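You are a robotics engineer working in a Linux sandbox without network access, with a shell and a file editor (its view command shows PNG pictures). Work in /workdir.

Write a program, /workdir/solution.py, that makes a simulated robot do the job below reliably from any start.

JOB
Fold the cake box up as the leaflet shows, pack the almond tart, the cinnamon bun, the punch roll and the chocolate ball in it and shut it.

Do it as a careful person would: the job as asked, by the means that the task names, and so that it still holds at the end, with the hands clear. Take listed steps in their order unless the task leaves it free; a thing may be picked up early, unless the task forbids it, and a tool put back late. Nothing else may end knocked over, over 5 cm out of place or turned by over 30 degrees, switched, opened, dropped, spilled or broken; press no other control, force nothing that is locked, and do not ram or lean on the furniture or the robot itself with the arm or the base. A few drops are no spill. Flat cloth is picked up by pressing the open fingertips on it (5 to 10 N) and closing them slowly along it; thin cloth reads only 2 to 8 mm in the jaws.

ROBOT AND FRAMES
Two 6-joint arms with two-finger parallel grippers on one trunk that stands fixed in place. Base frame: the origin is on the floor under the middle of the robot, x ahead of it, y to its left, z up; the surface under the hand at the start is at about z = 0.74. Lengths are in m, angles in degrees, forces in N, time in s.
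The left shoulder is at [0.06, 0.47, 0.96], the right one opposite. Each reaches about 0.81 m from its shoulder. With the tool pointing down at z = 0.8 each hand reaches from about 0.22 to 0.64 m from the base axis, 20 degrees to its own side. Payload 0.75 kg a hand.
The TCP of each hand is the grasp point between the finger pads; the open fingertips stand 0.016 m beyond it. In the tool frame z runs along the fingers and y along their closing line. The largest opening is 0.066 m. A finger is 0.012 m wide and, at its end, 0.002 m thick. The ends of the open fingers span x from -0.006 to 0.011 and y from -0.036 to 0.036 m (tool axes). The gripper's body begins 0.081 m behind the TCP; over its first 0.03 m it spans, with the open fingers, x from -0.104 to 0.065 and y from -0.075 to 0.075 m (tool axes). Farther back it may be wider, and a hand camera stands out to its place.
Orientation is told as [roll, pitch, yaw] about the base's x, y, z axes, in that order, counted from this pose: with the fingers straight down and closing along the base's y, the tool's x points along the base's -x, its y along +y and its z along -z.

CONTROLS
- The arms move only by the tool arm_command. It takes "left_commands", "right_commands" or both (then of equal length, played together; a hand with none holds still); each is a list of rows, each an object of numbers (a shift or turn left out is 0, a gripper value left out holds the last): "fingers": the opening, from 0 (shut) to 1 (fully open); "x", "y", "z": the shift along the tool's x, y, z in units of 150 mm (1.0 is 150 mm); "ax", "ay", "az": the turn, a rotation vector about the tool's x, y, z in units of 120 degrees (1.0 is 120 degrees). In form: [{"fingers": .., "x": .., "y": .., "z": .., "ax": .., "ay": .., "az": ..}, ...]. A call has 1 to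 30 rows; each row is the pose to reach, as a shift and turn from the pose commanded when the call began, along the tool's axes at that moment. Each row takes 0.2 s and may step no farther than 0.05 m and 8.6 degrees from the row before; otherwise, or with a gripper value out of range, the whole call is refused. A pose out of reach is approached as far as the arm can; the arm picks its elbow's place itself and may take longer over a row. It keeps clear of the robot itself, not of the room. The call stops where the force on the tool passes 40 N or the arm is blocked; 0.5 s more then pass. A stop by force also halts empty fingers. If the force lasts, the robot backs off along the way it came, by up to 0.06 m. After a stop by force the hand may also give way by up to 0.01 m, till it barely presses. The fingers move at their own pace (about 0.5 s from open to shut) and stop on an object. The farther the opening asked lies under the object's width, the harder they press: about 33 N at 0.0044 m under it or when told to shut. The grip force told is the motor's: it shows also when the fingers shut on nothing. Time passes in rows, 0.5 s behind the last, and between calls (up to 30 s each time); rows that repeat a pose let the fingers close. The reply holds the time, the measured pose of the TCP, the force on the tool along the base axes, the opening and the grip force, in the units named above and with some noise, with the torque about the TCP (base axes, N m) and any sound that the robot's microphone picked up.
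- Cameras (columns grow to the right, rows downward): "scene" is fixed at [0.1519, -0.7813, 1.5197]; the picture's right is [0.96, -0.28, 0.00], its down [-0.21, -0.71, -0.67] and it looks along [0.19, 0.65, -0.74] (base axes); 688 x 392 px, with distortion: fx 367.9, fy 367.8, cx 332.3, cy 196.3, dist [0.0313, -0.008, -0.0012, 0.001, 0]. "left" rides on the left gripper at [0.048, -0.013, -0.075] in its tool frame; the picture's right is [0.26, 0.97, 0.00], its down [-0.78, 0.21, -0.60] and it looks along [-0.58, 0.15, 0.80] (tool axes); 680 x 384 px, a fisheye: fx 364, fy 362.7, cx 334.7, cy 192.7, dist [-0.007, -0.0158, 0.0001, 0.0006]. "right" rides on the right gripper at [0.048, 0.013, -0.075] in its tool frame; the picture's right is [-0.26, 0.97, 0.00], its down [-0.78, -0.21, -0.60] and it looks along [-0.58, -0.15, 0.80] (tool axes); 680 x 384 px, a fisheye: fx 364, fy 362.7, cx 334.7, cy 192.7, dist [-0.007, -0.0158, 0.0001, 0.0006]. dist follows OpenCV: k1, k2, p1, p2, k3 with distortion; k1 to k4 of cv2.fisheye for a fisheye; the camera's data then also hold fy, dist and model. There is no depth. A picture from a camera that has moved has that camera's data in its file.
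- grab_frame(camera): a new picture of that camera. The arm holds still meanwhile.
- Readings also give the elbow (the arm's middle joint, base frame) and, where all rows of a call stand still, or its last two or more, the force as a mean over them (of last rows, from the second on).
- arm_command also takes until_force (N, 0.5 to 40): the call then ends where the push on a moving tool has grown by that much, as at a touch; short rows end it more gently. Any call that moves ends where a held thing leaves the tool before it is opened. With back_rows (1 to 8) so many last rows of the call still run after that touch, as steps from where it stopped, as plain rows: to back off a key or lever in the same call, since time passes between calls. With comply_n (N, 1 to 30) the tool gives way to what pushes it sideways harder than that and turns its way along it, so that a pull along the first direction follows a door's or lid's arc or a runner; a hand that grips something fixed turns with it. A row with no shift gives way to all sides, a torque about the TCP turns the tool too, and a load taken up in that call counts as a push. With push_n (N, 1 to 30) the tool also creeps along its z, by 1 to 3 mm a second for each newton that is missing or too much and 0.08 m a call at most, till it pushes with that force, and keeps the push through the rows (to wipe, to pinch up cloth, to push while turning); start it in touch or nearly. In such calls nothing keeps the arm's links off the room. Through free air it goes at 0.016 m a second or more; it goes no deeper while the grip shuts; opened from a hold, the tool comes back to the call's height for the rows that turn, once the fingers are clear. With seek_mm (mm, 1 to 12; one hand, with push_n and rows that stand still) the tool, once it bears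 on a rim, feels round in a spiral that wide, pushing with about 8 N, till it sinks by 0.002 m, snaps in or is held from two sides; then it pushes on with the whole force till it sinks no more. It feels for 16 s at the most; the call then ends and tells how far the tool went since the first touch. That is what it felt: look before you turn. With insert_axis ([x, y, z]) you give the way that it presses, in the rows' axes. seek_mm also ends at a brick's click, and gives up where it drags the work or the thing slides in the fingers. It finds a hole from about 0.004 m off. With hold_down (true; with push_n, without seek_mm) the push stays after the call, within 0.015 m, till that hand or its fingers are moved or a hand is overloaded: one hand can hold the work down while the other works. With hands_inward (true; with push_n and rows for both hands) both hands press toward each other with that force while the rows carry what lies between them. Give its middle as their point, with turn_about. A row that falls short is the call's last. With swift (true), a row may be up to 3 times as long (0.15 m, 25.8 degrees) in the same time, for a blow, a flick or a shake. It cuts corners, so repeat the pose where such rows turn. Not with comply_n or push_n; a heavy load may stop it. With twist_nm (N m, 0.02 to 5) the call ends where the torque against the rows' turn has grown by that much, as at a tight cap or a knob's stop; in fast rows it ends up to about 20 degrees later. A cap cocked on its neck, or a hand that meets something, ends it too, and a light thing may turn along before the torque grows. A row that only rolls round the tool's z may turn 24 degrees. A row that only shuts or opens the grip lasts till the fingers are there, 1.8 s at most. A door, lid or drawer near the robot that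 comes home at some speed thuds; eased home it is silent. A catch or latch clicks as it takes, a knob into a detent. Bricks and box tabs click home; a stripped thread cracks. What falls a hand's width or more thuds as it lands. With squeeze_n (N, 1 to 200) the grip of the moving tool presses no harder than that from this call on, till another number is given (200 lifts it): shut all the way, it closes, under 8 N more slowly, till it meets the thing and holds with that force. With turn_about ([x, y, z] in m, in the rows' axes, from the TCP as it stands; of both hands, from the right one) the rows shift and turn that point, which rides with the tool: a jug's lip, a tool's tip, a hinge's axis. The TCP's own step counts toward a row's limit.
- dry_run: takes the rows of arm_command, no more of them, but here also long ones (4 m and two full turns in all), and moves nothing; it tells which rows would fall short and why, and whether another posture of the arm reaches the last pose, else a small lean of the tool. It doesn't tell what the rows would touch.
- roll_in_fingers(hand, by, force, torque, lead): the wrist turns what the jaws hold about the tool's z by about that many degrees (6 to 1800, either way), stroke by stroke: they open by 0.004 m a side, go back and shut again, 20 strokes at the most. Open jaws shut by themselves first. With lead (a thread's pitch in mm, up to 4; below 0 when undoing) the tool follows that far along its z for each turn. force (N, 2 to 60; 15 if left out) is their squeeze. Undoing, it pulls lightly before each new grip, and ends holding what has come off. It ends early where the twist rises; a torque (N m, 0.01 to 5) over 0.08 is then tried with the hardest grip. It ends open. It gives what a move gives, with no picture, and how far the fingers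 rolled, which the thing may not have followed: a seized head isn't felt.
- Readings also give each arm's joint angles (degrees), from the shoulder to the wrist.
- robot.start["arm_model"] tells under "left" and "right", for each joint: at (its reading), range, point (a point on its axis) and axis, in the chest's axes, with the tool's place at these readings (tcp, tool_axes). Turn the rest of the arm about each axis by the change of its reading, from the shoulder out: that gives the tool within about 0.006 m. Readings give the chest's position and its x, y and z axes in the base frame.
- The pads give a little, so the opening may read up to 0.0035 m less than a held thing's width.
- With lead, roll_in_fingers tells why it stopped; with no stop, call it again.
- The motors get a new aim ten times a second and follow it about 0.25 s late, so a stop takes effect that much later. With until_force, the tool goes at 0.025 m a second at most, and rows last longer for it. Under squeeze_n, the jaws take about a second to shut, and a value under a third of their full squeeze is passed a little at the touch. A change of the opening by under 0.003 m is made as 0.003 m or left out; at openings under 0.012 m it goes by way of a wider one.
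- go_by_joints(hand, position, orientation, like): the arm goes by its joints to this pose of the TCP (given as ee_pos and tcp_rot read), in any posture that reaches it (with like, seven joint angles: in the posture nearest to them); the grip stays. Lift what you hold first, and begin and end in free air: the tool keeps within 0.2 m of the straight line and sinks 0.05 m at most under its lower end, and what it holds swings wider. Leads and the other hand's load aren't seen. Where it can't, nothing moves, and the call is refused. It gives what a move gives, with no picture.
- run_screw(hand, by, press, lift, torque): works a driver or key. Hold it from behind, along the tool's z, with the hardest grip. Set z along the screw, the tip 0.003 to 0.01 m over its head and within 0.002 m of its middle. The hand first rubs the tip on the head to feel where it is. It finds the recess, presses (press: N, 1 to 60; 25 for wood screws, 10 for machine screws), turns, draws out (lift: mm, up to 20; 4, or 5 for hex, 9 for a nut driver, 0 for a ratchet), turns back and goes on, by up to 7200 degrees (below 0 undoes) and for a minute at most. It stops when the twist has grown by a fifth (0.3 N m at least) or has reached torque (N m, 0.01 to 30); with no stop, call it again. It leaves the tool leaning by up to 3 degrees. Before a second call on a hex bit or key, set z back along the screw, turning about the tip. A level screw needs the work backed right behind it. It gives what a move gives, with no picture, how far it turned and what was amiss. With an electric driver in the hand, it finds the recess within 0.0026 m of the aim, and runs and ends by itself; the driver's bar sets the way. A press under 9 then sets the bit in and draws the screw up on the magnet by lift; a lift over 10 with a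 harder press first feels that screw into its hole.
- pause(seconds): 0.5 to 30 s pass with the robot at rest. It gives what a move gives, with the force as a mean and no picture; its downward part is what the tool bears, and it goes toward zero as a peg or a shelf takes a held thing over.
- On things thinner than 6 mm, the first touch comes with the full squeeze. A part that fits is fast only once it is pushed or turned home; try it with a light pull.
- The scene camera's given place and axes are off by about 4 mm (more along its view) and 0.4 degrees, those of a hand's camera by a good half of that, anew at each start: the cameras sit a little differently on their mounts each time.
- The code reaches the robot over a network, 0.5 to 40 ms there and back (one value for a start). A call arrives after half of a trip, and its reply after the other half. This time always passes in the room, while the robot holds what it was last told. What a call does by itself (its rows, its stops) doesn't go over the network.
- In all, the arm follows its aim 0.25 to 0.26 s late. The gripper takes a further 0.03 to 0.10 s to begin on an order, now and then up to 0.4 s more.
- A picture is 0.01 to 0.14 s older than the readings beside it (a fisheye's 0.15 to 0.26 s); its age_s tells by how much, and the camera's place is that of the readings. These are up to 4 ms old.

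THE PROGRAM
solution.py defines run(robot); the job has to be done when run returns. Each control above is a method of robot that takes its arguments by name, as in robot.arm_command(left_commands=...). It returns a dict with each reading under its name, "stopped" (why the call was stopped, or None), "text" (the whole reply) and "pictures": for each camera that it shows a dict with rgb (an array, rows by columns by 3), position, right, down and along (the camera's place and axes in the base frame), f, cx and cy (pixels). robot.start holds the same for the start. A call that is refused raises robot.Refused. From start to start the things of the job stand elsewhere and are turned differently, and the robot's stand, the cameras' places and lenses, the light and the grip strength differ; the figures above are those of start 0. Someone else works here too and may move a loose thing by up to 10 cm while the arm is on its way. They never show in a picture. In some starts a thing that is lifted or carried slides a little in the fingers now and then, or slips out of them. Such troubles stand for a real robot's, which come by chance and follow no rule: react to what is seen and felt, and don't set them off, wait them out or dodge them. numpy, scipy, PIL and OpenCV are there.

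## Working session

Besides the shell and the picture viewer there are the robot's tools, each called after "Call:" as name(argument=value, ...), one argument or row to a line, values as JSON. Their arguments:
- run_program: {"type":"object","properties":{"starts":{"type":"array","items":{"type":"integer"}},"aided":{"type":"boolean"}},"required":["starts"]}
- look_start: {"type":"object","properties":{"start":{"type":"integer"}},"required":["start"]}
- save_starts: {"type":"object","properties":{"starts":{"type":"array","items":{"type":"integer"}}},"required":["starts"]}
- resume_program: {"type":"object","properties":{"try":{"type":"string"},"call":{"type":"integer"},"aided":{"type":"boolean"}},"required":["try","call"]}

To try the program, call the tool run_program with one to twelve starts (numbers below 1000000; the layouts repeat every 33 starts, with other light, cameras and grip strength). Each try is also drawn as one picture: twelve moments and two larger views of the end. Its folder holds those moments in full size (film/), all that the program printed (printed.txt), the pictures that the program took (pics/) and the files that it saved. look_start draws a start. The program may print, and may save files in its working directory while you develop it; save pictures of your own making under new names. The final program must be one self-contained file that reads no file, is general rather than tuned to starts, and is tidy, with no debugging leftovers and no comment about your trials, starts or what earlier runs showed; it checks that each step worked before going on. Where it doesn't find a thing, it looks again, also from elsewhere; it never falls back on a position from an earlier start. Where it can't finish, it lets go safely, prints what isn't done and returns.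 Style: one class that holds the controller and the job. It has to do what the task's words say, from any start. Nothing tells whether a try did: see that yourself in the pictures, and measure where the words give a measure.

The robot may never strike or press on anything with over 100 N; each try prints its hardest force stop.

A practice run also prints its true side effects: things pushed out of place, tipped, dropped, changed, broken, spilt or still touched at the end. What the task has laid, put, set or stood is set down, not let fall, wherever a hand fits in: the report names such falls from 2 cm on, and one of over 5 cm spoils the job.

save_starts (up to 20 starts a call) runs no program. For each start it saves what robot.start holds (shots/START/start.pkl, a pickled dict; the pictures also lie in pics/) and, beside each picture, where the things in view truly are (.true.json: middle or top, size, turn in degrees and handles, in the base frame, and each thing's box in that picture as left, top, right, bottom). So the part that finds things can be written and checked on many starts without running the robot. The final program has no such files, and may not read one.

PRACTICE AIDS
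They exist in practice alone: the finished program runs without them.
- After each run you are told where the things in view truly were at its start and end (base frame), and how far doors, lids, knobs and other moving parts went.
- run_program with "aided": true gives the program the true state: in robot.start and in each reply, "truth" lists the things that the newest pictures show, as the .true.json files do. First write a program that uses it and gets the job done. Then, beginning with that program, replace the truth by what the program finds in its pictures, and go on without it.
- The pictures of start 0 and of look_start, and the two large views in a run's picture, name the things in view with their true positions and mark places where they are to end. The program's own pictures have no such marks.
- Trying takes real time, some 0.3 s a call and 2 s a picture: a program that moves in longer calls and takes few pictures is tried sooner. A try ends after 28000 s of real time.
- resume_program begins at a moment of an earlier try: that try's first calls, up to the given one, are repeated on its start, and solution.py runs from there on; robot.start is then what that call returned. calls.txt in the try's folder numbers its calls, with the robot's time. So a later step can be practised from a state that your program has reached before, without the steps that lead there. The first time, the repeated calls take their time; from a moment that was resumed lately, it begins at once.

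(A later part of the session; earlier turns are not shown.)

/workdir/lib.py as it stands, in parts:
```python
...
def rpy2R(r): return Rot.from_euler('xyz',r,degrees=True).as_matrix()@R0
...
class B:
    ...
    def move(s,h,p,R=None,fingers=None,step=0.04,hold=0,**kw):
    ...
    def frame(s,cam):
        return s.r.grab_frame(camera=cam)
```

View /workdir/v/a.png

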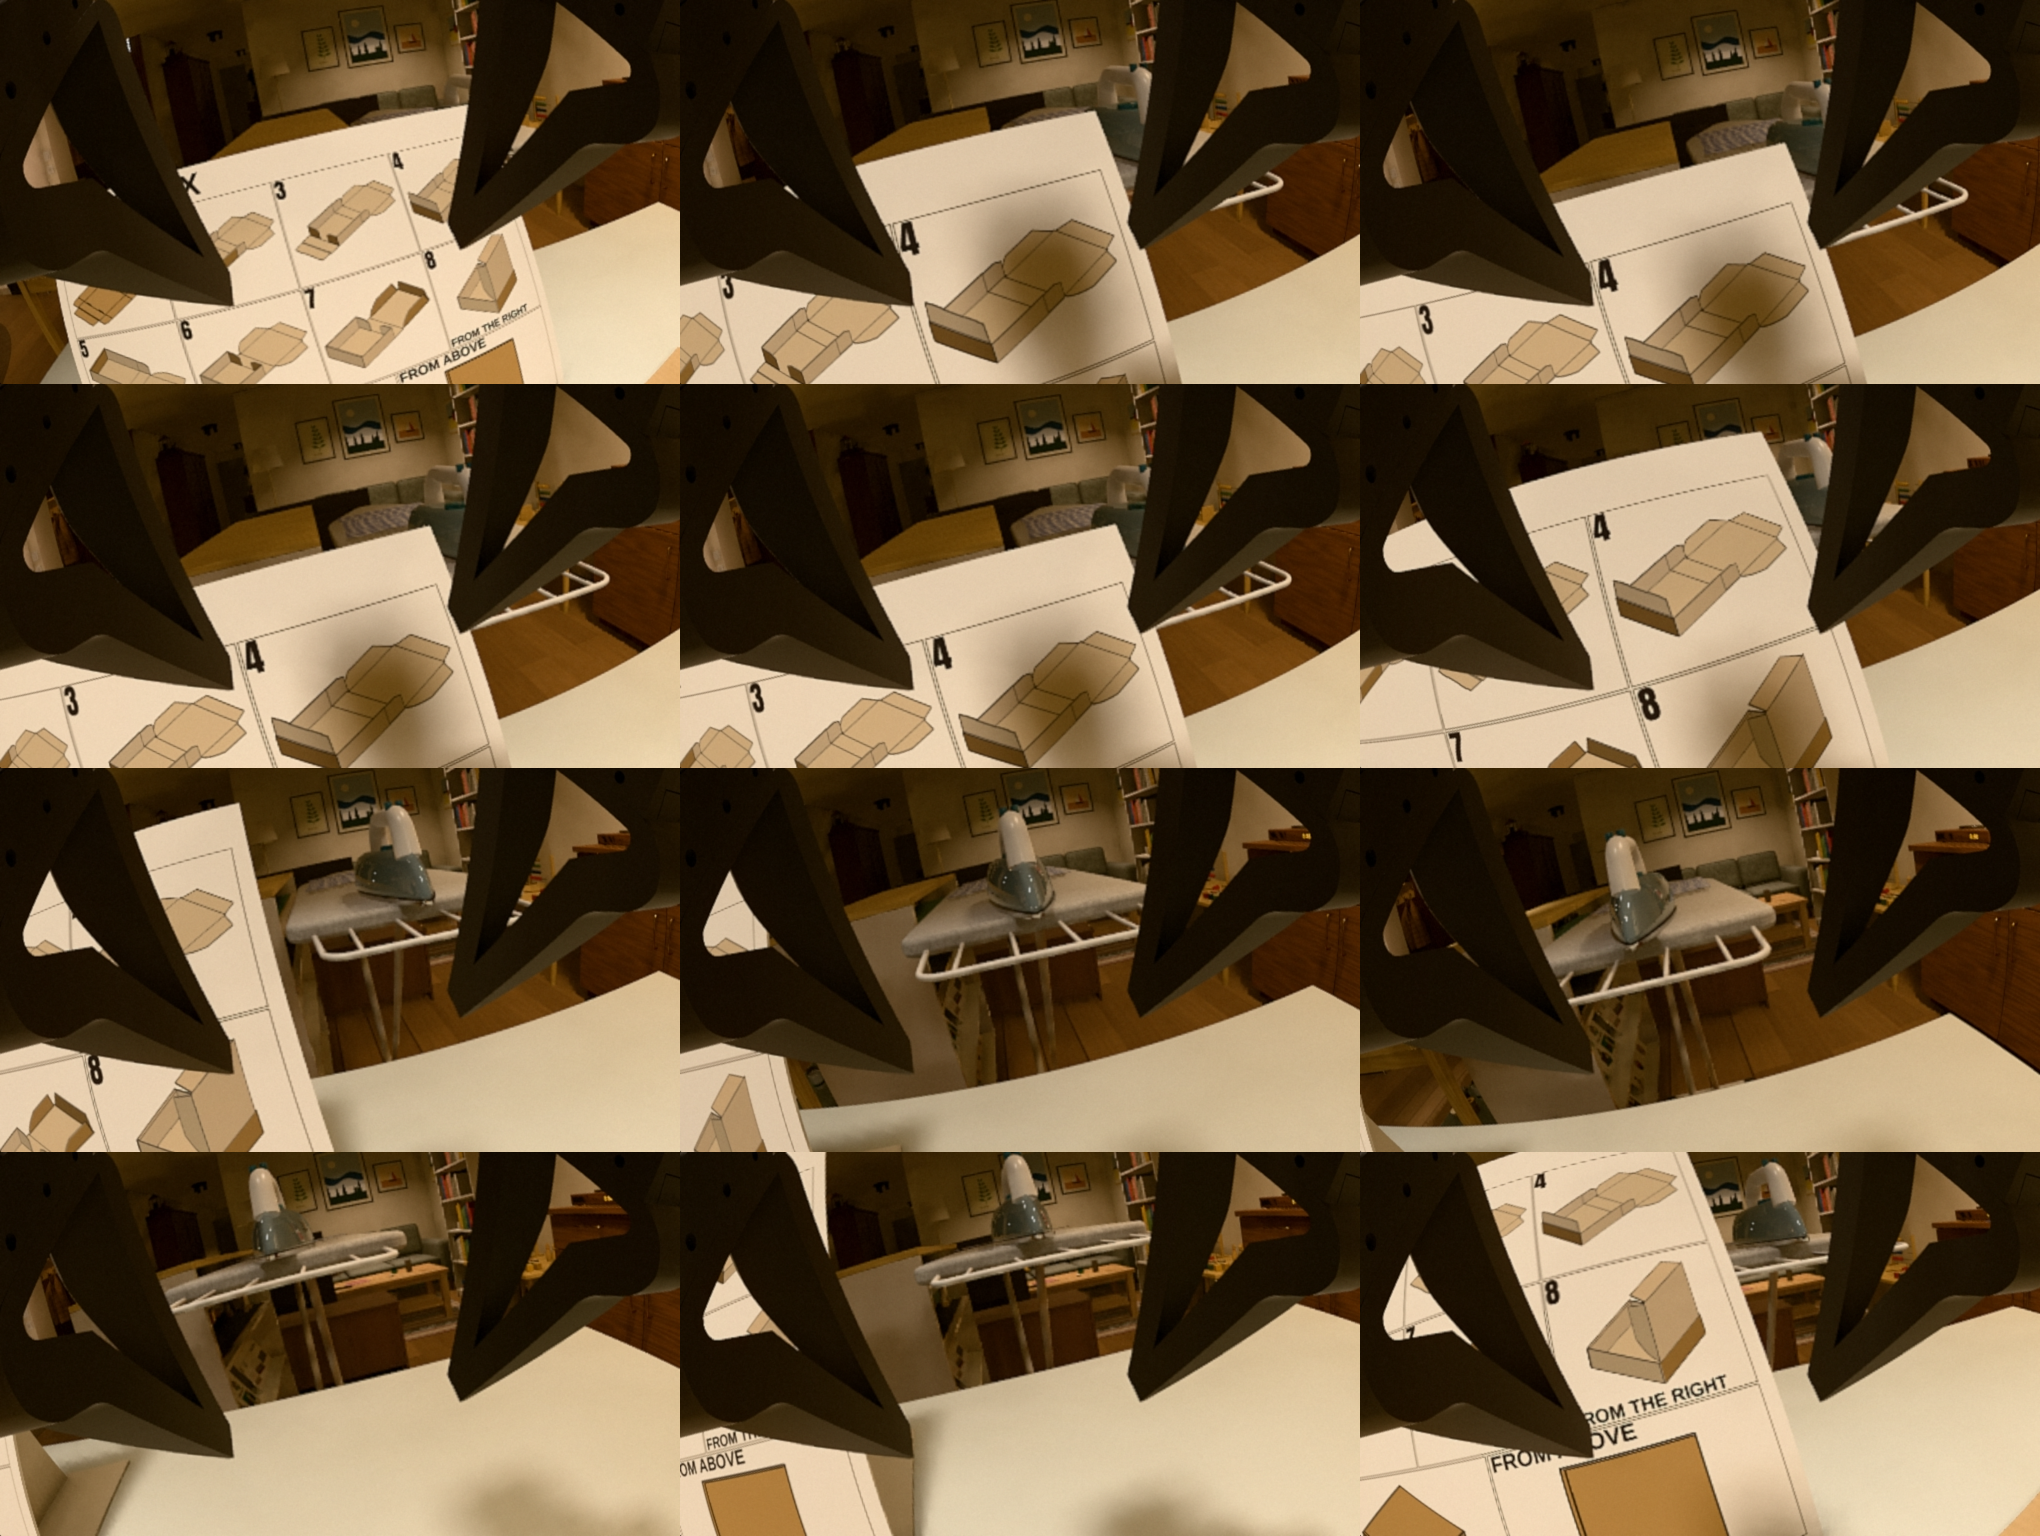

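```bash
cd /workdir; cat > kin.py <<'E'
import numpy as np, pickle
from scipy.spatial.transform import Rotation as Rot
np.set_printoptions(precision=4,suppress=True,linewidth=200)
def fk_model(m,q,chest=np.array([0,0,0.96])):
    R=np.eye(3);t=np.zeros(3);pts=[]
    for i in range(7):
        a=np.array(m['axis'][i]);p=np.array(m['point'][i])
        pts.append(R@p+t+chest)
        if not a.any(): continue
        Ri=Rot.from_rotvec(a/np.linalg.norm(a)*np.radians(q[i]-m['at'][i])).as_matrix()
        t=t+R@(p-Ri@p);R=R@Ri
    return R@np.array(m['tcp'])+t+chest,R@np.array(m['tool_axes']).T,pts
if __name__=='__main__':
  for i in (0,5):
    s=pickle.load(open(f'shots/{i}/start.pkl','rb'))
    for h in ('left','right'):
        m=s['arm_model'][h]
        for q in ([0,0,0,90,0,0,0],[0,0,0,90,0,90,0],[10,0,0,90,0,90,0],[0,0,0,90,0,90,10],[0,0,0,90,10,90,0],[0,0,0,2,0,0,0]):
            p,R,pts=fk_model(m,q)
            print(h,q,p,R.T.ravel(),pts[3],pts[5])
E
python3 kin.py
```

```text
left [0, 0, 0, 90, 0, 0, 0] [0.6192 0.47   1.2601] [ 0.0008 -0.0008 -1.      0.      1.     -0.0008  1.      0.      0.0008] [0.1196 0.47   1.26  ] [0.4196 0.47   1.26  ]
left [0, 0, 0, 90, 0, 90, 0] [0.4197 0.47   1.0603] [-1.     -0.0008 -0.0008 -0.0009  1.     -0.0001  0.0008 -0.     -1.    ] [0.1196 0.47   1.26  ] [0.4196 0.47   1.26  ]
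left [10, 0, 0, 90, 0, 90, 0] [0.4142 0.4076 1.0603] [-0.985   0.1728 -0.0008  0.1728  0.985  -0.0001  0.0008 -0.0002 -1.    ] [0.1187 0.4596 1.26  ] [0.4141 0.4075 1.26  ]
left [0, 0, 0, 90, 0, 90, 10] [0.4197 0.47   1.0603] [-0.9847 -0.1745 -0.0008 -0.1745  0.9847 -0.0001  0.0008  0.0001 -1.    ] [0.1196 0.47   1.26  ] [0.4196 0.47   1.26  ]
left [0, 0, 0, 90, 10, 90, 0] [0.4197 0.4353 1.0633] [-1.     -0.001  -0.0007 -0.0009  0.9848 -0.1738  0.0008 -0.1737 -0.9848] [0.1196 0.47   1.26  ] [0.4196 0.47   1.26  ]
left [0, 0, 0, 2, 0, 0, 0] [0.137  0.47   1.7593] [ 0.9994 -0.0007 -0.0341  0.0007  1.      0.0001  0.0341 -0.      0.9994] [0.1196 0.47   1.26  ] [0.1301 0.47   1.5597]
right [0, 0, 0, 90, 0, 0, 0] [ 0.6193 -0.47    1.26  ] [ 0.0007  0.0009 -1.     -0.0001  1.      0.0008  1.      0.0001  0.0007] [ 0.1196 -0.47    1.26  ] [ 0.4196 -0.47    1.26  ]
right [0, 0, 0, 90, 0, 90, 0] [ 0.4196 -0.47    1.0602] [-1.      0.0008 -0.0007  0.0007  1.      0.0001  0.0007  0.     -1.    ] [ 0.1196 -0.47    1.26  ] [ 0.4196 -0.47    1.26  ]
right [10, 0, 0, 90, 0, 90, 0] [ 0.4142 -0.4076  1.0602] [-0.9849 -0.1729 -0.0007 -0.1729  0.9849  0.0001  0.0007  0.0002 -1.    ] [ 0.1187 -0.4597  1.26  ] [ 0.4141 -0.4076  1.26  ]
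right [0, 0, 0, 90, 0, 90, 10] [ 0.4196 -0.47    1.0602] [-0.9847  0.1744 -0.0007  0.1744  0.9847  0.0001  0.0007 -0.0001 -1.    ] [ 0.1196 -0.47    1.26  ] [ 0.4196 -0.47    1.26  ]
right [0, 0, 0, 90, 10, 90, 0] [ 0.4196 -0.4353  1.0633] [-1.      0.0009 -0.0006  0.0008  0.9848  0.1737  0.0007  0.1737 -0.9848] [ 0.1196 -0.47    1.26  ] [ 0.4196 -0.47    1.26  ]
right [0, 0, 0, 2, 0, 0, 0] [ 0.137  -0.47    1.7595] [ 0.9994  0.0009 -0.0342 -0.0009  1.     -0.      0.0342  0.      0.9994] [ 0.1196 -0.47    1.26  ] [ 0.1301 -0.47    1.5598]
left [0, 0, 0, 90, 0, 0, 0] [0.6193 0.47   1.2601] [ 0.0008 -0.0008 -1.      0.0001  1.     -0.0007  1.     -0.0001  0.0007] [0.1196 0.47   1.26  ] [0.4196 0.47   1.26  ]
left [0, 0, 0, 90, 0, 90, 0] [0.4197 0.47   1.0602] [-1.     -0.0008 -0.0008 -0.0008  1.     -0.      0.0007 -0.     -1.    ] [0.1196 0.47   1.26  ] [0.4196 0.47   1.26  ]
left [10, 0, 0, 90, 0, 90, 0] [0.4142 0.4075 1.0602] [-0.985   0.1729 -0.0008  0.1729  0.9849 -0.      0.0007 -0.0001 -1.    ] [0.1187 0.4597 1.26  ] [0.4141 0.4076 1.26  ]
left [0, 0, 0, 90, 0, 90, 10] [0.4197 0.47   1.0602] [-0.9847 -0.1744 -0.0008 -0.1744  0.9846 -0.      0.0007  0.0001 -1.    ] [0.1196 0.47   1.26  ] [0.4196 0.47   1.26  ]
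left [0, 0, 0, 90, 10, 90, 0] [0.4197 0.4353 1.0633] [-1.     -0.0009 -0.0006 -0.0008  0.9848 -0.1737  0.0008 -0.1736 -0.9848] [0.1196 0.47   1.26  ] [0.4196 0.47   1.26  ]
left [0, 0, 0, 2, 0, 0, 0] [0.137  0.47   1.7594] [ 0.9994 -0.0007 -0.0341  0.0007  1.      0.0001  0.0342 -0.0001  0.9994] [0.1196 0.47   1.26  ] [0.1301 0.47   1.5598]
right [0, 0, 0, 90, 0, 0, 0] [ 0.6193 -0.4699  1.26  ] [ 0.0008  0.0008 -1.     -0.0001  1.      0.0009  1.      0.0001  0.0008] [ 0.1196 -0.47    1.26  ] [ 0.4196 -0.47    1.26  ]
right [0, 0, 0, 90, 0, 90, 0] [ 0.4196 -0.4699  1.0603] [-1.      0.0008 -0.0008  0.0008  1.      0.0001  0.0008  0.0001 -1.    ] [ 0.1196 -0.47    1.26  ] [ 0.4196 -0.47    1.26  ]
right [10, 0, 0, 90, 0, 90, 0] [ 0.4141 -0.4075  1.0603] [-0.9849 -0.1729 -0.0008 -0.1729  0.9849  0.0001  0.0007  0.0002 -1.    ] [ 0.1187 -0.4597  1.26  ] [ 0.4141 -0.4075  1.26  ]
right [0, 0, 0, 90, 0, 90, 10] [ 0.4196 -0.47    1.0603] [-0.9847  0.1744 -0.0008  0.1744  0.9846  0.      0.0007 -0.0001 -1.    ] [ 0.1196 -0.47    1.26  ] [ 0.4196 -0.47    1.26  ]
right [0, 0, 0, 90, 10, 90, 0] [ 0.4196 -0.4353  1.0633] [-1.      0.0009 -0.0006  0.0008  0.9848  0.1737  0.0007  0.1737 -0.9848] [ 0.1196 -0.47    1.26  ] [ 0.4196 -0.47    1.26  ]
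right [0, 0, 0, 2, 0, 0, 0] [ 0.137  -0.47    1.7595] [ 0.9994  0.0009 -0.0341 -0.0009  1.      0.      0.0341  0.      0.9994] [ 0.1196 -0.47    1.26  ] [ 0.1301 -0.47    1.5599]
```

```bash
cd /workdir; cat >> lib.py <<'E'

LU=np.hypot(0.0596,0.3); AU=np.arctan2(0.0596,0.3); LF=0.3; LT=0.1997
def Rx(a): return Rot.from_euler('x',a,degrees=True).as_matrix()
def Ry(a): return Rot.from_euler('y',a,degrees=True).as_matrix()
def Rz(a): return Rot.from_euler('z',a,degrees=True).as_matrix()
def ik(h,p,R,flip=False):
    sg=1 if h=='right' else -1
    w=np.array(p)-LT*R[:,2]-np.array([0.06,-0.47*sg,0.96])
    a=np.degrees(np.arctan2(w[1],w[0])); r=np.hypot(w[0],w[1]); d=np.linalg.norm(w)
    if d>LU+LF: return None
    el=np.arctan2(r,w[2])
    u=el-np.arccos((LU**2+d*d-LF**2)/(2*LU*d)); f=el+np.arccos((LF**2+d*d-LU**2)/(2*LF*d))
    q2=np.degrees(u-AU); q4=np.degrees(f)-q2
    M=(Rz(a)@Ry(q2+q4)).T@R   # z along the forearm
    q6=np.degrees(np.arccos(np.clip(M[2,2],-1,1))); q5=np.degrees(np.arctan2(M[1,2],M[0,2]))
    if flip: q6=-q6; q5=(q5+360)%360-180
    N=(Rz(q5)@Ry(q6)).T@M
    q7=np.degrees(np.arctan2(N[1,0],N[0,0]))
    return np.array([sg*a,q2,0,q4,sg*q5,q6,sg*q7])
def fk(h,q):
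    sg=1 if h=='right' else -1
    A=Rz(sg*q[0]); S=np.array([0.06,-0.47*sg,0.96])
    e=S+A@Ry(q[1])@np.array([0.0596,0,0.3]); F=A@Ry(q[1]+q[3]); w=e+F[:,2]*LF
    R=F@Rz(sg*q[4])@Ry(q[5])@Rz(sg*q[6])
    return w+LT*R[:,2],R,e,w
E
python3 -c "
from lib import *
from kin import fk_model
s=pickle.load(open('shots/0/start.pkl','rb'))
for h in ('left','right'):
    q=[20,30,0,70,35,60,-50]
    p,R,_=fk_model(s['arm_model'][h],q); print(ik(h,p,R), fk(h,q)[0]-p)
"
cat > solution.py <<'E'
import sys,os
sys.path.insert(0,'/workdir')
from lib import *
def run(robot):
    b=B(robot)
    yaw=-36
    c=np.array([0.493,-0.472,0.873])
    Z=Rz(yaw)
    n=Z@np.array([-0.81,0,0.59]); u=Z@np.array([0.59,0,0.81]); l=Z@np.array([0,1,0.])
    for (a,v,dist) in [(0,0,0.3),(0.15,0.08,0.17),(0.05,0.08,0.17),(-0.05,0.08,0.17),(-0.15,0.08,0.17),(-0.15,-0.0,0.17),(-0.05,-0.0,0.17),(0.05,-0.0,0.17),(0.15,-0.0,0.17),(0.13,-0.09,0.19),(0,-0.09,0.19),(-0.13,-0.09,0.19)]:
        R=rpy2R([0,-25,yaw+10])
        cam=c+a*l+v*u+dist*n
        p=cam-R@np.array([0.048,0.013,-0.075])
        print(p,ik('right',p,R))
        if ik('right',p,R) is None: continue
        r=b.move('right',p,R)
        r=b.frame('right')
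E
```

```text
[ 19.9935  29.9744   0.      70.0589  35.0544  59.946  -50.001 ] [ 0.  0. -0.]
[ 19.9953  29.99     0.      70.0439  35.054   59.95   -49.9988] [-0. -0.  0.]
```

Call:
run_program(
  starts=[3],
)

```text
start 3: the program ran to its end; ended at 15 s after 24 calls; force stops 0; side effects: none; picture: runs/005_start3/film.png
truly, at the start (base frame, m): cake box middle [0.319, -0.183, 0.741], turned 137.0 degrees; almond tart middle [0.658, -0.099, 0.752], turned -138.0 degrees; cake box inside top [0.318, -0.183, 0.742], turned 137.0 degrees; cinnamon bun middle [0.52, -0.003, 0.753], turned 117.0 degrees; punch roll middle [0.492, 0.069, 0.752], turned -145.0 degrees; chocolate ball middle [0.556, -0.103, 0.756], turned -136.0 degrees; cake box leaflet middle [0.493, -0.472, 0.873], turned -126.0 degrees; cake box left side middle [0.399, -0.257, 0.741], turned to -0.0 degrees (shut 90.0, open 0.0); cake box left front ear middle [0.476, -0.174, 0.741], turned to -0.0 degrees (shut 90.0, open 0.0); cake box left back ear middle [0.322, -0.339, 0.741], turned to 0.0 degrees (shut 90.0, open 0.0); cake box right front ear middle [0.317, -0.025, 0.741], turned to -0.0 degrees (shut 90.0, open 0.0); cake box front wall middle [0.396, -0.1, 0.741], turned to -0.0 degrees (shut 90.0, open 0.0); cake box back wall middle [0.241, -0.265, 0.741], turned to -0.0 degrees (shut 90.0, open 0.0); cake box wall top middle [0.415, -0.079, 0.741], turned to -0.0 degrees (shut 90.0, open 0.0); cake box right side middle [0.239, -0.108, 0.741], turned to -0.0 degrees (shut 90.0, open 0.0); cake box inner wall middle [0.434, -0.059, 0.741], turned to -0.0 degrees (shut 90.0, open 0.0)
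truly, at the end (base frame, m): cake box middle [0.319, -0.183, 0.741], turned 137.0 degrees; almond tart middle [0.658, -0.099, 0.752], turned -138.0 degrees; cake box inside top [0.318, -0.183, 0.742], turned 137.0 degrees; cinnamon bun middle [0.52, -0.003, 0.753], turned 117.0 degrees; punch roll middle [0.492, 0.069, 0.752], turned -145.0 degrees; chocolate ball middle [0.556, -0.103, 0.756], turned -136.0 degrees; cake box left lid wing middle [0.238, -0.417, 0.741], turned to 0.0 degrees (shut 90.0, open 0.0); cake box leaflet middle [0.493, -0.472, 0.873], turned -126.0 degrees; cake box left back ear middle [0.322, -0.339, 0.741], turned to 0.0 degrees (shut 90.0, open 0.0); cake box lid middle [0.167, -0.345, 0.741], turned to 0.0 degrees (shut 90.0, open 0.0); cake box back wall middle [0.241, -0.265, 0.741], turned to -0.0 degrees (shut 90.0, open 0.0); cake box left side middle [0.399, -0.257, 0.741], turned to -0.0 degrees (shut 90.0, open 0.0); cake box right front ear middle [0.317, -0.025, 0.741], turned to -0.0 degrees (shut 90.0, open 0.0); cake box right side middle [0.239, -0.108, 0.741], turned to -0.0 degrees (shut 90.0, open 0.0); cake box inner wall middle [0.434, -0.059, 0.741], turned to -0.0 degrees (shut 90.0, open 0.0); cake box wall top middle [0.415, -0.079, 0.741], turned to -0.0 degrees (shut 90.0, open 0.0)
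truly, parts that move: cake box left side turns from 90 (shut) to 0 (open) degrees: -0 at the start, -0 to -0 on the way, -0 at the end; cake box left front ear turns from 90 (shut) to 0 (open) degrees: -0 at the start, -0 to -0 on the way, -0 at the end; cake box left back ear turns from 90 (shut) to 0 (open) degrees: 0 at the start, 0 to 0 on the way, 0 at the end; cake box right front ear turns from 90 (shut) to 0 (open) degrees: -0 at the start, -0 to -0 on the way, -0 at the end; cake box front wall turns from 90 (shut) to 0 (open) degrees: -0 at the start, -0 to -0 on the way, -0 at the end; cake box back wall turns from 90 (shut) to 0 (open) degrees: -0 at the start, -0 to -0 on the way, -0 at the end; cake box wall top turns from 90 (shut) to 0 (open) degrees: -0 at the start, -0 to -0 on the way, -0 at the end; cake box right side turns from 90 (shut) to 0 (open) degrees: -0 at the start, -0 to -0 on the way, -0 at the end
[ 0.3583 -0.3738  1.0023] [ 30.9095 -16.7821   0.     122.4719 -23.6078  62.1454  65.8243]
[ 0.5698 -0.3421  0.9904] [ 20.8045  21.9841   0.      76.541  -19.8506  65.1379  52.6184]
[ 0.5111 -0.423   0.9904] [ 12.6181   6.8901   0.      98.4335 -18.5327  56.0843  46.4979]
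[ 0.4523 -0.5039  0.9904] [  0.5597  -5.3855   0.     113.4181 -14.2368  50.2078  33.5963]
[ 0.3935 -0.5848  0.9904] [-16.8043 -14.1846   0.     122.456   -5.2871  47.133   11.9492]
[ 0.3553 -0.5571  0.9256] [-12.851  -16.8754   0.     138.6067  -9.8379  34.2406  20.1123]
[ 0.4141 -0.4762  0.9256] [  6.3237  -6.5352   0.     128.3677 -21.2322  38.6077  46.7215]
[ 0.4729 -0.3953  0.9256] [ 18.3425   6.3495   0.     112.5465 -24.525   45.367   59.3057]
[ 0.5317 -0.3144  0.9256] [ 25.9524  20.7839   0.      91.2872 -24.1572  54.4137  63.8167]
[ 0.4638 -0.2898  0.8645] [ 33.5129  18.7606   0.     107.9639 -31.3329  44.4551  80.4798]
[ 0.3874 -0.395   0.8645] [ 24.0027   0.9544   0.     134.4063 -36.128   33.3067  78.5935]
[ 0.311  -0.5002  0.8645] [  2.2386 -16.8372   0.     153.6958 -29.877   23.6665  53.7065]
```

```bash
cd /workdir; python3 -c "
import cv2,glob,numpy as np
f=sorted(glob.glob('runs/005_start3/pics/0*_right.png'))[1:]
ims=[cv2.resize(cv2.imread(x)[::-1,::-1][60:384,170:530],None,fx=1.45,fy=1.45,interpolation=cv2.INTER_CUBIC) for x in f]
o=[1,2,3,4,8,7,6,5,9,10,11,0]
ims=[ims[i] for i in o]
cv2.imwrite('v/a.png',np.vstack([np.hstack(ims[i*4:i*4+4]) for i in range(3)]))
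"
```

```text
(no output)
```

View /workdir/v/a.png

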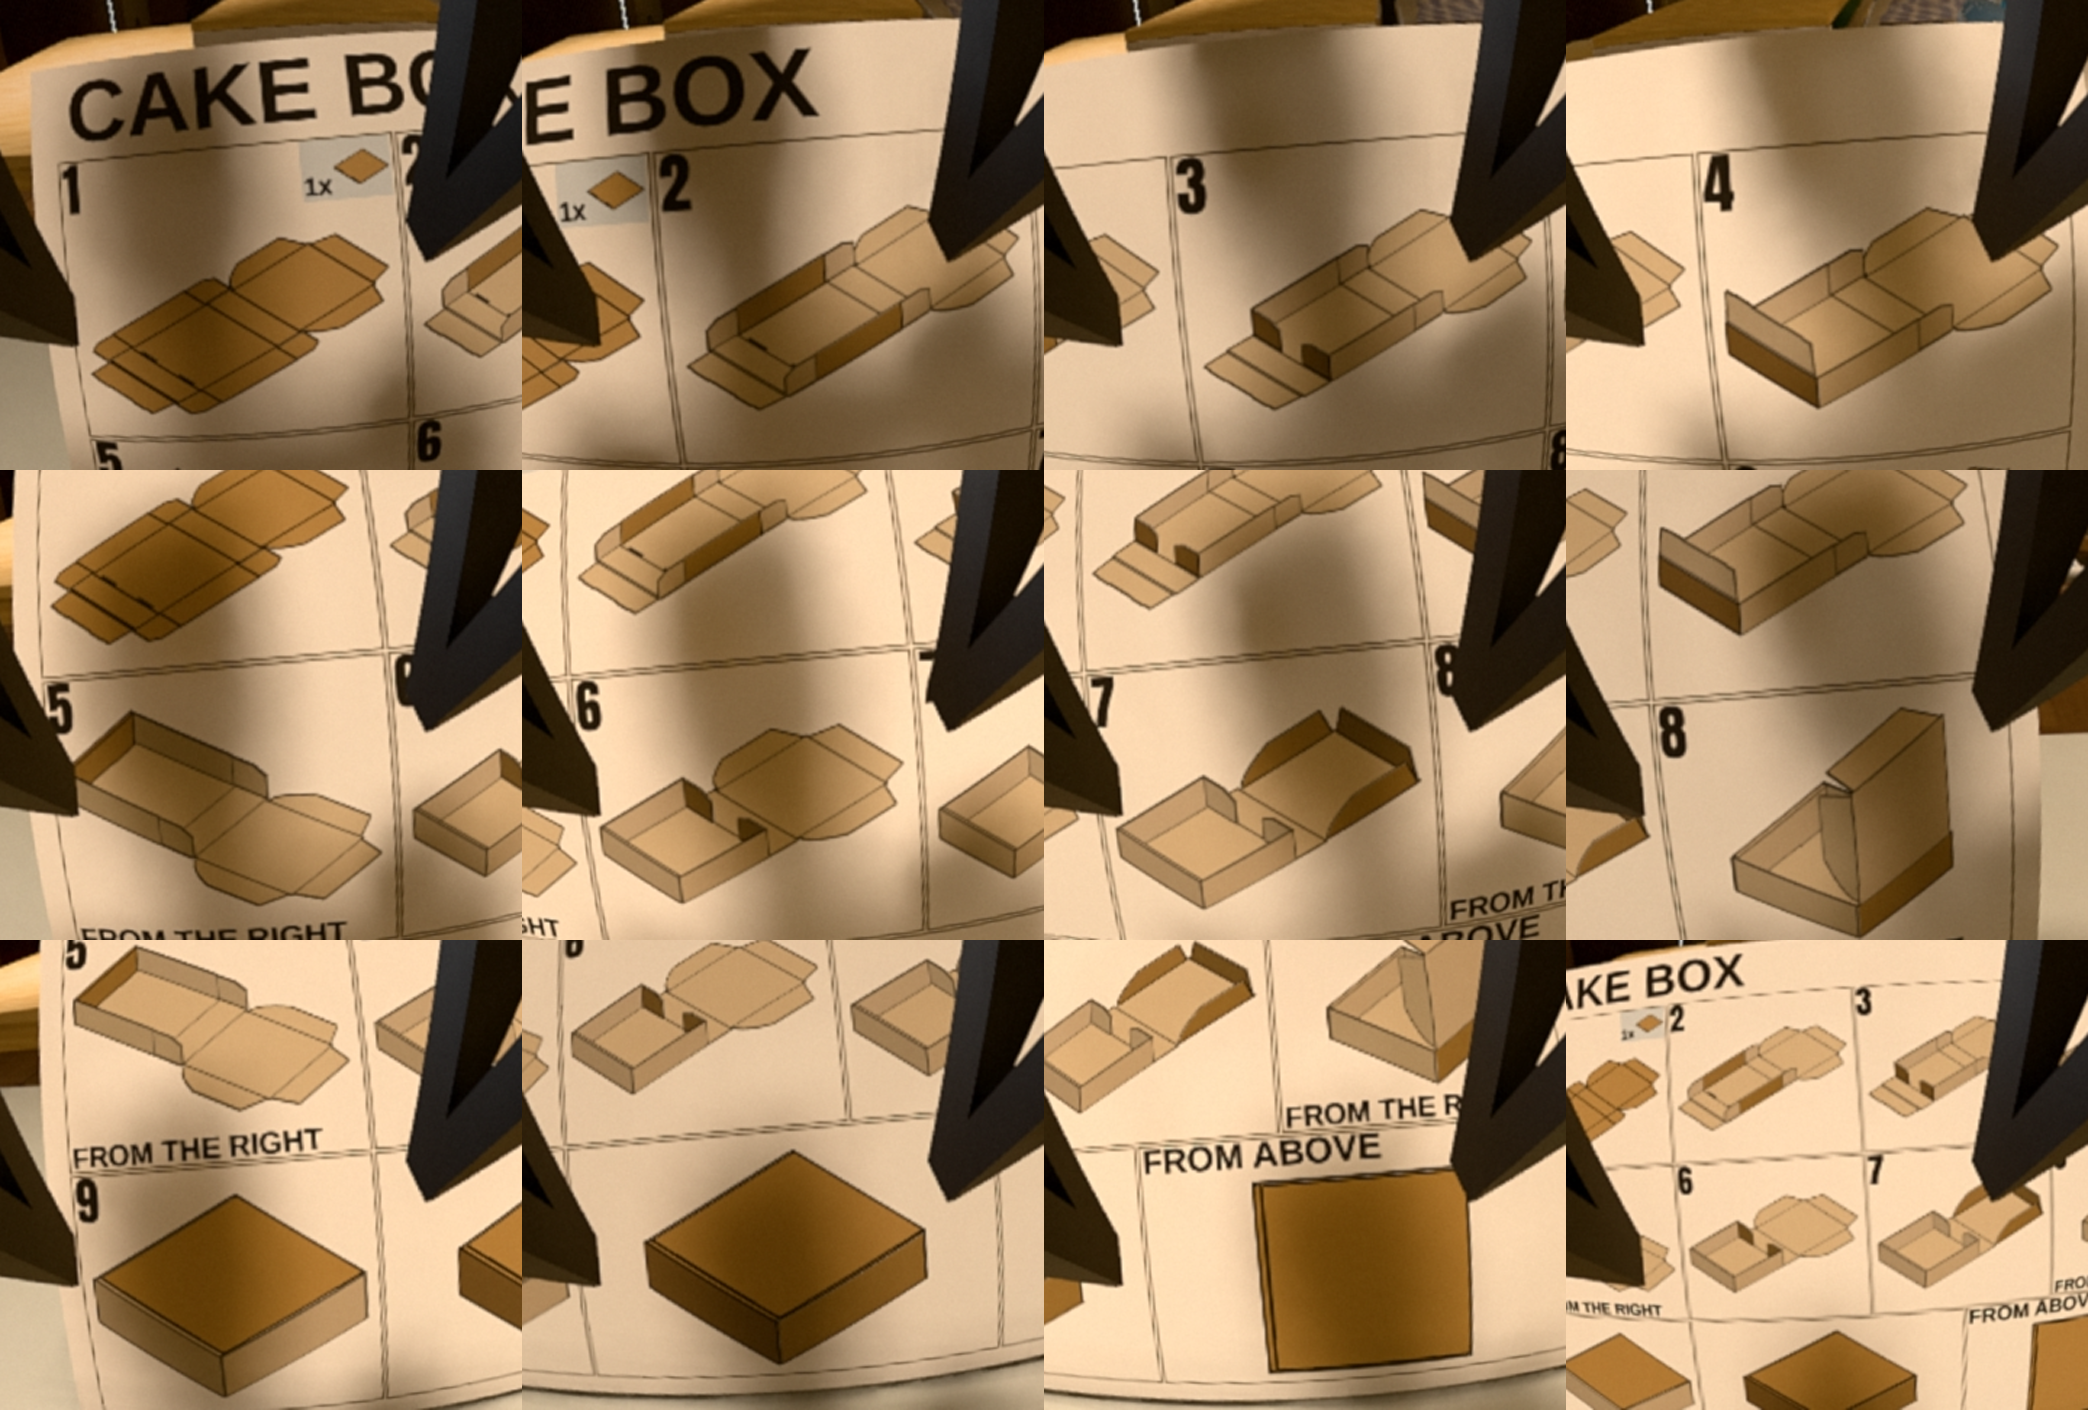

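```bash
cd /workdir; cat > solution.py <<'E'
import sys,os
sys.path.insert(0,'/workdir')
from lib import *
def run(robot):
    b=B(robot)
    log=[]
    for (p,rpy,f) in [((0.40,-0.15,0.93),(0,20,0),1),((0.42,-0.2,0.86),(0,20,0),1),((0.42,-0.3,0.90),(0,20,0),1),((0.45,-0.45,0.90),(0,20,0),1),((0.5,-0.45,0.90),(0,20,0),1),((0.5,-0.25,0.9),(0,10,0),1),
        ((0.42,-0.08,0.86),(0,0,0),1),((0.42,-0.08,0.86),(0,0,0),0),((0.42,-0.12,0.80),(0,0,0),0),((0.42,-0.2,0.9),(0,0,-60),0),((0.42,-0.2,0.9),(0,0,-120),0.5)]:
        R=rpy2R(rpy)
        q=ik('right',p,R); print(p,q)
        if q is None: continue
        r=b.move('right',p,R,fingers=f,hold=2)
        print('  ',np.array(r['right_ee_pos'])-p,r['right_tcp_rot'],r['right_contact_force'],r['right_opening'],len(r['truth']))
        f=b.frame('right')
        log.append((r,f))
    pickle.dump(log,open('log.pkl','wb'))
    print(robot.dry_run(right_commands=[{'x':0.1},{'x':-3}]))
    print(robot.go_by_joints(hand='right',position=[0.4,-0.2,0.95],orientation=[0,0,0])['text'])
E
```

```text
(no output)
```

Call:
run_program(
  starts=[12],
  aided=true,
)

```text
start 12: the program ran to its end; ended at 22 s after 24 calls; force stops 0; side effects: none; picture: runs/006_start12/film.png
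truly, at the start (base frame, m): cake box middle [0.43, -0.204, 0.741], turned 166.0 degrees; almond tart middle [0.461, 0.078, 0.752], turned -9.0 degrees; cake box inside top [0.43, -0.205, 0.742], turned 166.0 degrees; cinnamon bun middle [0.375, 0.073, 0.753], turned 63.0 degrees; punch roll middle [0.327, 0.167, 0.752], turned -82.0 degrees; chocolate ball middle [0.531, 0.148, 0.756], turned -118.0 degrees; cake box right side middle [0.324, -0.177, 0.741], turned to -0.0 degrees (shut 90.0, open 0.0); cake box front wall middle [0.457, -0.094, 0.741], turned to -0.0 degrees (shut 90.0, open 0.0); cake box right front ear middle [0.351, -0.067, 0.741], turned to -0.0 degrees (shut 90.0, open 0.0); cake box back wall middle [0.403, -0.314, 0.741], turned to -0.0 degrees (shut 90.0, open 0.0); cake box right back ear middle [0.297, -0.287, 0.741], turned to 0.0 degrees (shut 90.0, open 0.0); cake box wall top middle [0.464, -0.066, 0.741], turned to -0.0 degrees (shut 90.0, open 0.0); cake box left side middle [0.536, -0.23, 0.741], turned to -0.0 degrees (shut 90.0, open 0.0); cake box inner wall middle [0.471, -0.039, 0.741], turned to -0.0 degrees (shut 90.0, open 0.0); cake box left front ear middle [0.563, -0.119, 0.741], turned to -0.0 degrees (shut 90.0, open 0.0); cake box left back ear middle [0.509, -0.339, 0.741], turned to 0.0 degrees (shut 90.0, open 0.0)
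truly, at the end (base frame, m): cake box middle [0.43, -0.204, 0.741], turned 166.0 degrees; almond tart middle [0.461, 0.078, 0.752], turned -9.0 degrees; cake box inside top [0.43, -0.205, 0.742], turned 166.0 degrees; cinnamon bun middle [0.375, 0.073, 0.753], turned 63.0 degrees; punch roll middle [0.327, 0.167, 0.752], turned -82.0 degrees; chocolate ball middle [0.531, 0.148, 0.756], turned -118.0 degrees; cake box right side middle [0.324, -0.177, 0.741], turned to -0.0 degrees (shut 90.0, open 0.0); cake box back wall middle [0.403, -0.314, 0.741], turned to -0.0 degrees (shut 90.0, open 0.0); cake box front wall middle [0.457, -0.094, 0.741], turned to -0.0 degrees (shut 90.0, open 0.0); cake box right back ear middle [0.297, -0.287, 0.741], turned to 0.0 degrees (shut 90.0, open 0.0); cake box left side middle [0.536, -0.23, 0.741], turned to -0.0 degrees (shut 90.0, open 0.0); cake box right front ear middle [0.351, -0.067, 0.741], turned to -0.0 degrees (shut 90.0, open 0.0); cake box wall top middle [0.464, -0.066, 0.741], turned to -0.0 degrees (shut 90.0, open 0.0); cake box left back ear middle [0.509, -0.339, 0.741], turned to 0.0 degrees (shut 90.0, open 0.0); cake box inner wall middle [0.471, -0.039, 0.741], turned to -0.0 degrees (shut 90.0, open 0.0); cake box left front ear middle [0.563, -0.119, 0.741], turned to -0.0 degrees (shut 90.0, open 0.0)
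truly, parts that move: cake box right side turns from 90 (shut) to 0 (open) degrees: -0 at the start, -0 to -0 on the way, -0 at the end; cake box front wall turns from 90 (shut) to 0 (open) degrees: -0 at the start, -0 to -0 on the way, -0 at the end; cake box right front ear turns from 90 (shut) to 0 (open) degrees: -0 at the start, -0 to -0 on the way, -0 at the end; cake box back wall turns from 90 (shut) to 0 (open) degrees: -0 at the start, -0 to -0 on the way, -0 at the end; cake box right back ear turns from 90 (shut) to 0 (open) degrees: 0 at the start, 0 to 0 on the way, 0 at the end; cake box wall top turns from 90 (shut) to 0 (open) degrees: -0 at the start, -0 to -0 on the way, -0 at the end; cake box left side turns from 90 (shut) to 0 (open) degrees: -0 at the start, -0 to -0 on the way, -0 at the end; cake box inner wall turns from 90 (shut) to 0 (open) degrees: -0 at the start, -0 to -0 on the way, -0 at the end
41], 'moves': 'turns', 'axis': [0.97, -0.24, 0.0], 'pivot': [0.451, -0.119, 0.741], 'now': -0.0, 'shut_open': [90.0, 0.0]}, {'name': 'cake box back wall', 'centre': [0.403, -0.314, 0.741], 'moves': 'turns', 'axis': [-0.97, 0.24, 0.0], 'pivot': [0.409, -0.288, 0.741], 'now': -0.0, 'shut_open': [90.0, 0.0]}, {'name': 'cake box left side', 'centre': [0.536, -0.23, 0.741], 'moves': 'turns', 'axis': [-0.24, -0.97, 0.0], 'pivot': [0.511, -0.224, 0.741], 'now': -0.0, 'shut_open': [90.0, 0.0]}, {'name': 'cake box wall top', 'centre': [0.464, -0.066, 0.741], 'moves': 'turns', 'axis': [0.97, -0.24, 0.0], 'pivot': [0.463, -0.069, 0.741], 'now': -0.0, 'shut_open': [90.0, 0.0]}, {'name': 'cake box right front ear', 'centre': [0.351, -0.067, 0.741], 'handles': [[0.361, -0.046, 0.741]], 'moves': 'turns', 'axis': [0.97, -0.24, 0.0], 'pivot': [0.344, -0.095, 0.741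], 'now': -0.0, 'shut_open': [90.0, 0.0]}, {'name': 'cake box right back ear', 'centre': [0.297, -0.287, 0.741], 'handles': [[0.296, -0.308, 0.741]], 'moves': 'turns', 'axis': [-0.97, 0.24, 0.0], 'pivot': [0.303, -0.26, 0.741], 'now': 0.0, 'shut_open': [90.0, 0.0]}, {'name': 'cake box left front ear', 'centre': [0.563, -0.119, 0.741], 'handles': [[0.559, -0.095, 0.741]], 'moves': 'turns', 'axis': [0.97, -0.24, 0.0], 'pivot': [0.557, -0.148, 0.741], 'now': -0.0, 'shut_open': [90.0, 0.0]}, {'name': 'cake box left back ear', 'centre': [0.509, -0.339, 0.741], 'handles': [[0.494, -0.357, 0.741]], 'moves': 'turns', 'axis': [-0.97, 0.24, 0.0], 'pivot': [0.516, -0.312, 0.741], 'now': 0.0, 'shut_open': [90.0, 0.0]}, {'name': 'cake box inner wall', 'centre': [0.471, -0.039, 0.741], 'handles': [[0.475, -0.022, 0.741]], 'moves': 'turns', 'axis': [0.97, -0.24, 0.0], 'pivot': [0.465, -0.064, 0.741], 'now': -0.0, 'shut_open': [90.0, 0.0]}], 'pictures': {}}
time: 22.5
left_ee_pos: [0.3319, 0.1226, 1.0448]
left_tcp_rot: [1.3, 0.9, -0.2]
left_contact_force: [-3.7, 6.2, -2.9]
left_moment: [-0.06, -0.01, 0.02]
left_opening: 0.066
left_gripper_force: 0.2
left_joint angles: [52.0, 17.5, 0.0, 69.4, -0.1, 94.7, 51.7]
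left_elbow: [0.151, 0.3539, 1.228]
right_ee_pos: [0.4006, -0.2026, 0.9356]
right_tcp_rot: [-1.1, 1.4, -1.0]
right_contact_force: [5.6, 4.2, -2.0]
right_moment: [0.06, -0.05, -0.12]
right_opening: 0.033
right_gripper_force: 0.1
right_joint angles: [38.1, 18.8, 0.0, 88.6, 0.1, 74.4, 39.0]
right_elbow: [0.18, -0.376, 1.2251]
chest position: [-0.0, -0.0001, 0.9599]
chest axes: [[1.0, 0.0, 0.0], [0.0, 1.0, 0.0], [0.0, 0.0, 1.0]]
```

```bash
cd /workdir; cut -c1-600 runs/006_start12/printed.txt | head -24; cat > mont.py <<'E'
import cv2,glob,sys,numpy as np,os
def mont(ims,cols,out,scale=1):
    ims=[cv2.resize(i,None,fx=scale,fy=scale,interpolation=cv2.INTER_AREA if scale<1 else cv2.INTER_CUBIC) for i in ims]
    H=max(i.shape[0] for i in ims);W=max(i.shape[1] for i in ims)
    ims=[cv2.copyMakeBorder(i,0,H-i.shape[0],0,W-i.shape[1],0) for i in ims]
    while len(ims)%cols: ims.append(ims[0]*0)
    cv2.imwrite(out,np.vstack([np.hstack(ims[i:i+cols]) for i in range(0,len(ims),cols)]))
if __name__=='__main__':
    run=glob.glob(f'runs/{int(sys.argv[1]):03d}_*')[0]; pat=sys.argv[2] if len(sys.argv)>2 else ''
    f=[x for x in sorted(glob.glob(f'{run}/pics/*{pat}*.png')) if '/000_' not in x]
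    if len(sys.argv)>5: f=eval('f['+sys.argv[5]+']')
    ims=[]
    for x in f:
        i=cv2.imread(x); i=(255*(i/255.)**0.75).astype(np.uint8); cv2.putText(i,os.path.basename(x)[:-4],(5,20),0,0.7,(0,255,0),2); ims.append(i)
    mont(ims,int(sys.argv[3]) if len(sys.argv)>3 else 3,'v/a.png',float(sys.argv[4]) if len(sys.argv)>4 else 1)
E
python3 mont.py 6 right 3 0.9
```

```text
(0.4, -0.15, 0.93) [38.087  35.6295  0.     64.2483 12.2471 95.9697 37.6638]
   [-0.0018 -0.0009  0.0015] [-0.2, 19.8, 0.1] [-9.1, -6.1, -2.4] 0.066 16
(0.42, -0.2, 0.86) [32.2272 37.2919  0.     75.2279 10.555  84.6846 29.6527]
   [0.0019 0.0022 0.0049] [0.4, 19.4, 0.2] [1.2, 0.7, 2.8] 0.066 16
(0.42, -0.3, 0.9) [21.649  25.8217  0.     87.0146  7.2676 85.8874 19.9305]
   [ 0.0018  0.0014 -0.0057] [0.1, 20.5, 0.0] [8.2, 5.1, -1.2] 0.066 16
(0.45, -0.45, 0.9) [ 2.4988 25.4541  0.     87.6263  0.8556 86.9024  2.302 ]
   [-0.0002  0.0019 -0.0025] [0.8, 20.4, 0.2] [-5.9, 0.2, -1.2] 0.066 16
(0.5, -0.45, 0.9) [ 2.2532 34.9527  0.     71.3246  0.7721 93.7081  2.1674]
   [-0.0012  0.0041 -0.0001] [0.8, 20.1, 0.5] [-9.9, 0.3, -0.2] 0.066 16
(0.5, -0.25, 0.9) [24.8664 37.5926  0.     64.8592  4.1946 86.6463 24.2876]
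   [-0.0017  0.0005 -0.0004] [0.2, 10.5, 0.6] [-9.2, -4.3, 0.0] 0.066 16
(0.42, -0.08, 0.86) [47.2906 41.449   0.     65.1519  0.     73.3991 47.2906]
   [0.     0.0004 0.0013] [-0.2, 0.0, 0.4] [-8.0, -7.9, 0.7] 0.066 16
(0.42, -0.08, 0.86) [47.2906 41.449   0.     65.1519  0.     73.3991 47.2906]
   [0.0007 0.0011 0.001 ] [0.0, -0.1, 0.3] [-1.5, -0.2, 0.7] 0.0 16
(0.42, -0.12, 0.8) [44.1931 40.8456  0.     78.772   0.     60.3824 44.1931]
   [ 0.0007  0.0004 -0.006 ] [-0.3, 0.3, -0.3] [5.7, 5.8, -1.9] 0.0 16
(0.42, -0.2, 0.9) [36.8699 23.0143  0.     89.138   0.     67.8477 96.8699]
   [ 0.0001  0.0027 -0.0033] [-0.3, -0.1, -59.4] [7.1, 5.2, -2.2] 0.0 16
(0.42, -0.2, 0.9) [ 36.8699  23.0143   0.      89.138    0.      67.8477 156.8699]
   [ 0.0009  0.0026 -0.0035] [0.0, -0.2, -119.5] [6.1, 4.9, -0.7] 0.033 16
{'stopped': None, 'text': 'every row is in reach', 'every row is in reach': '', 'truth': [{'name': 'cake box', 'centre': [0.43, -0.204, 0.741], 'size': [0.167, 0.174, 0.002], 'yaw': 166.0, 'tilt': 0, 'foot_top_z': [0.74, 0.742]}, {'name': 'almond tart', 'centre': [0.461, 0.078, 0.752], 'size': [0.059, 0.044, 0.024], 'yaw': -9.0, 'tilt': 0, 'foot_top_z': [0.74, 0.764]}, {'name': 'cake box inside', 'top': [0.43, -0.205, 0.742], 'size': [0.141, 0.141], 'yaw': 166.0}, {'name': 'cinnamon bun', 'centre': [0.375, 0.073, 0.753], 'size': [0.054, 0.053, 0.026], 'yaw': 63.0, 'tilt': 0, 'foot_top_z': [0.7
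time: 22.5
```

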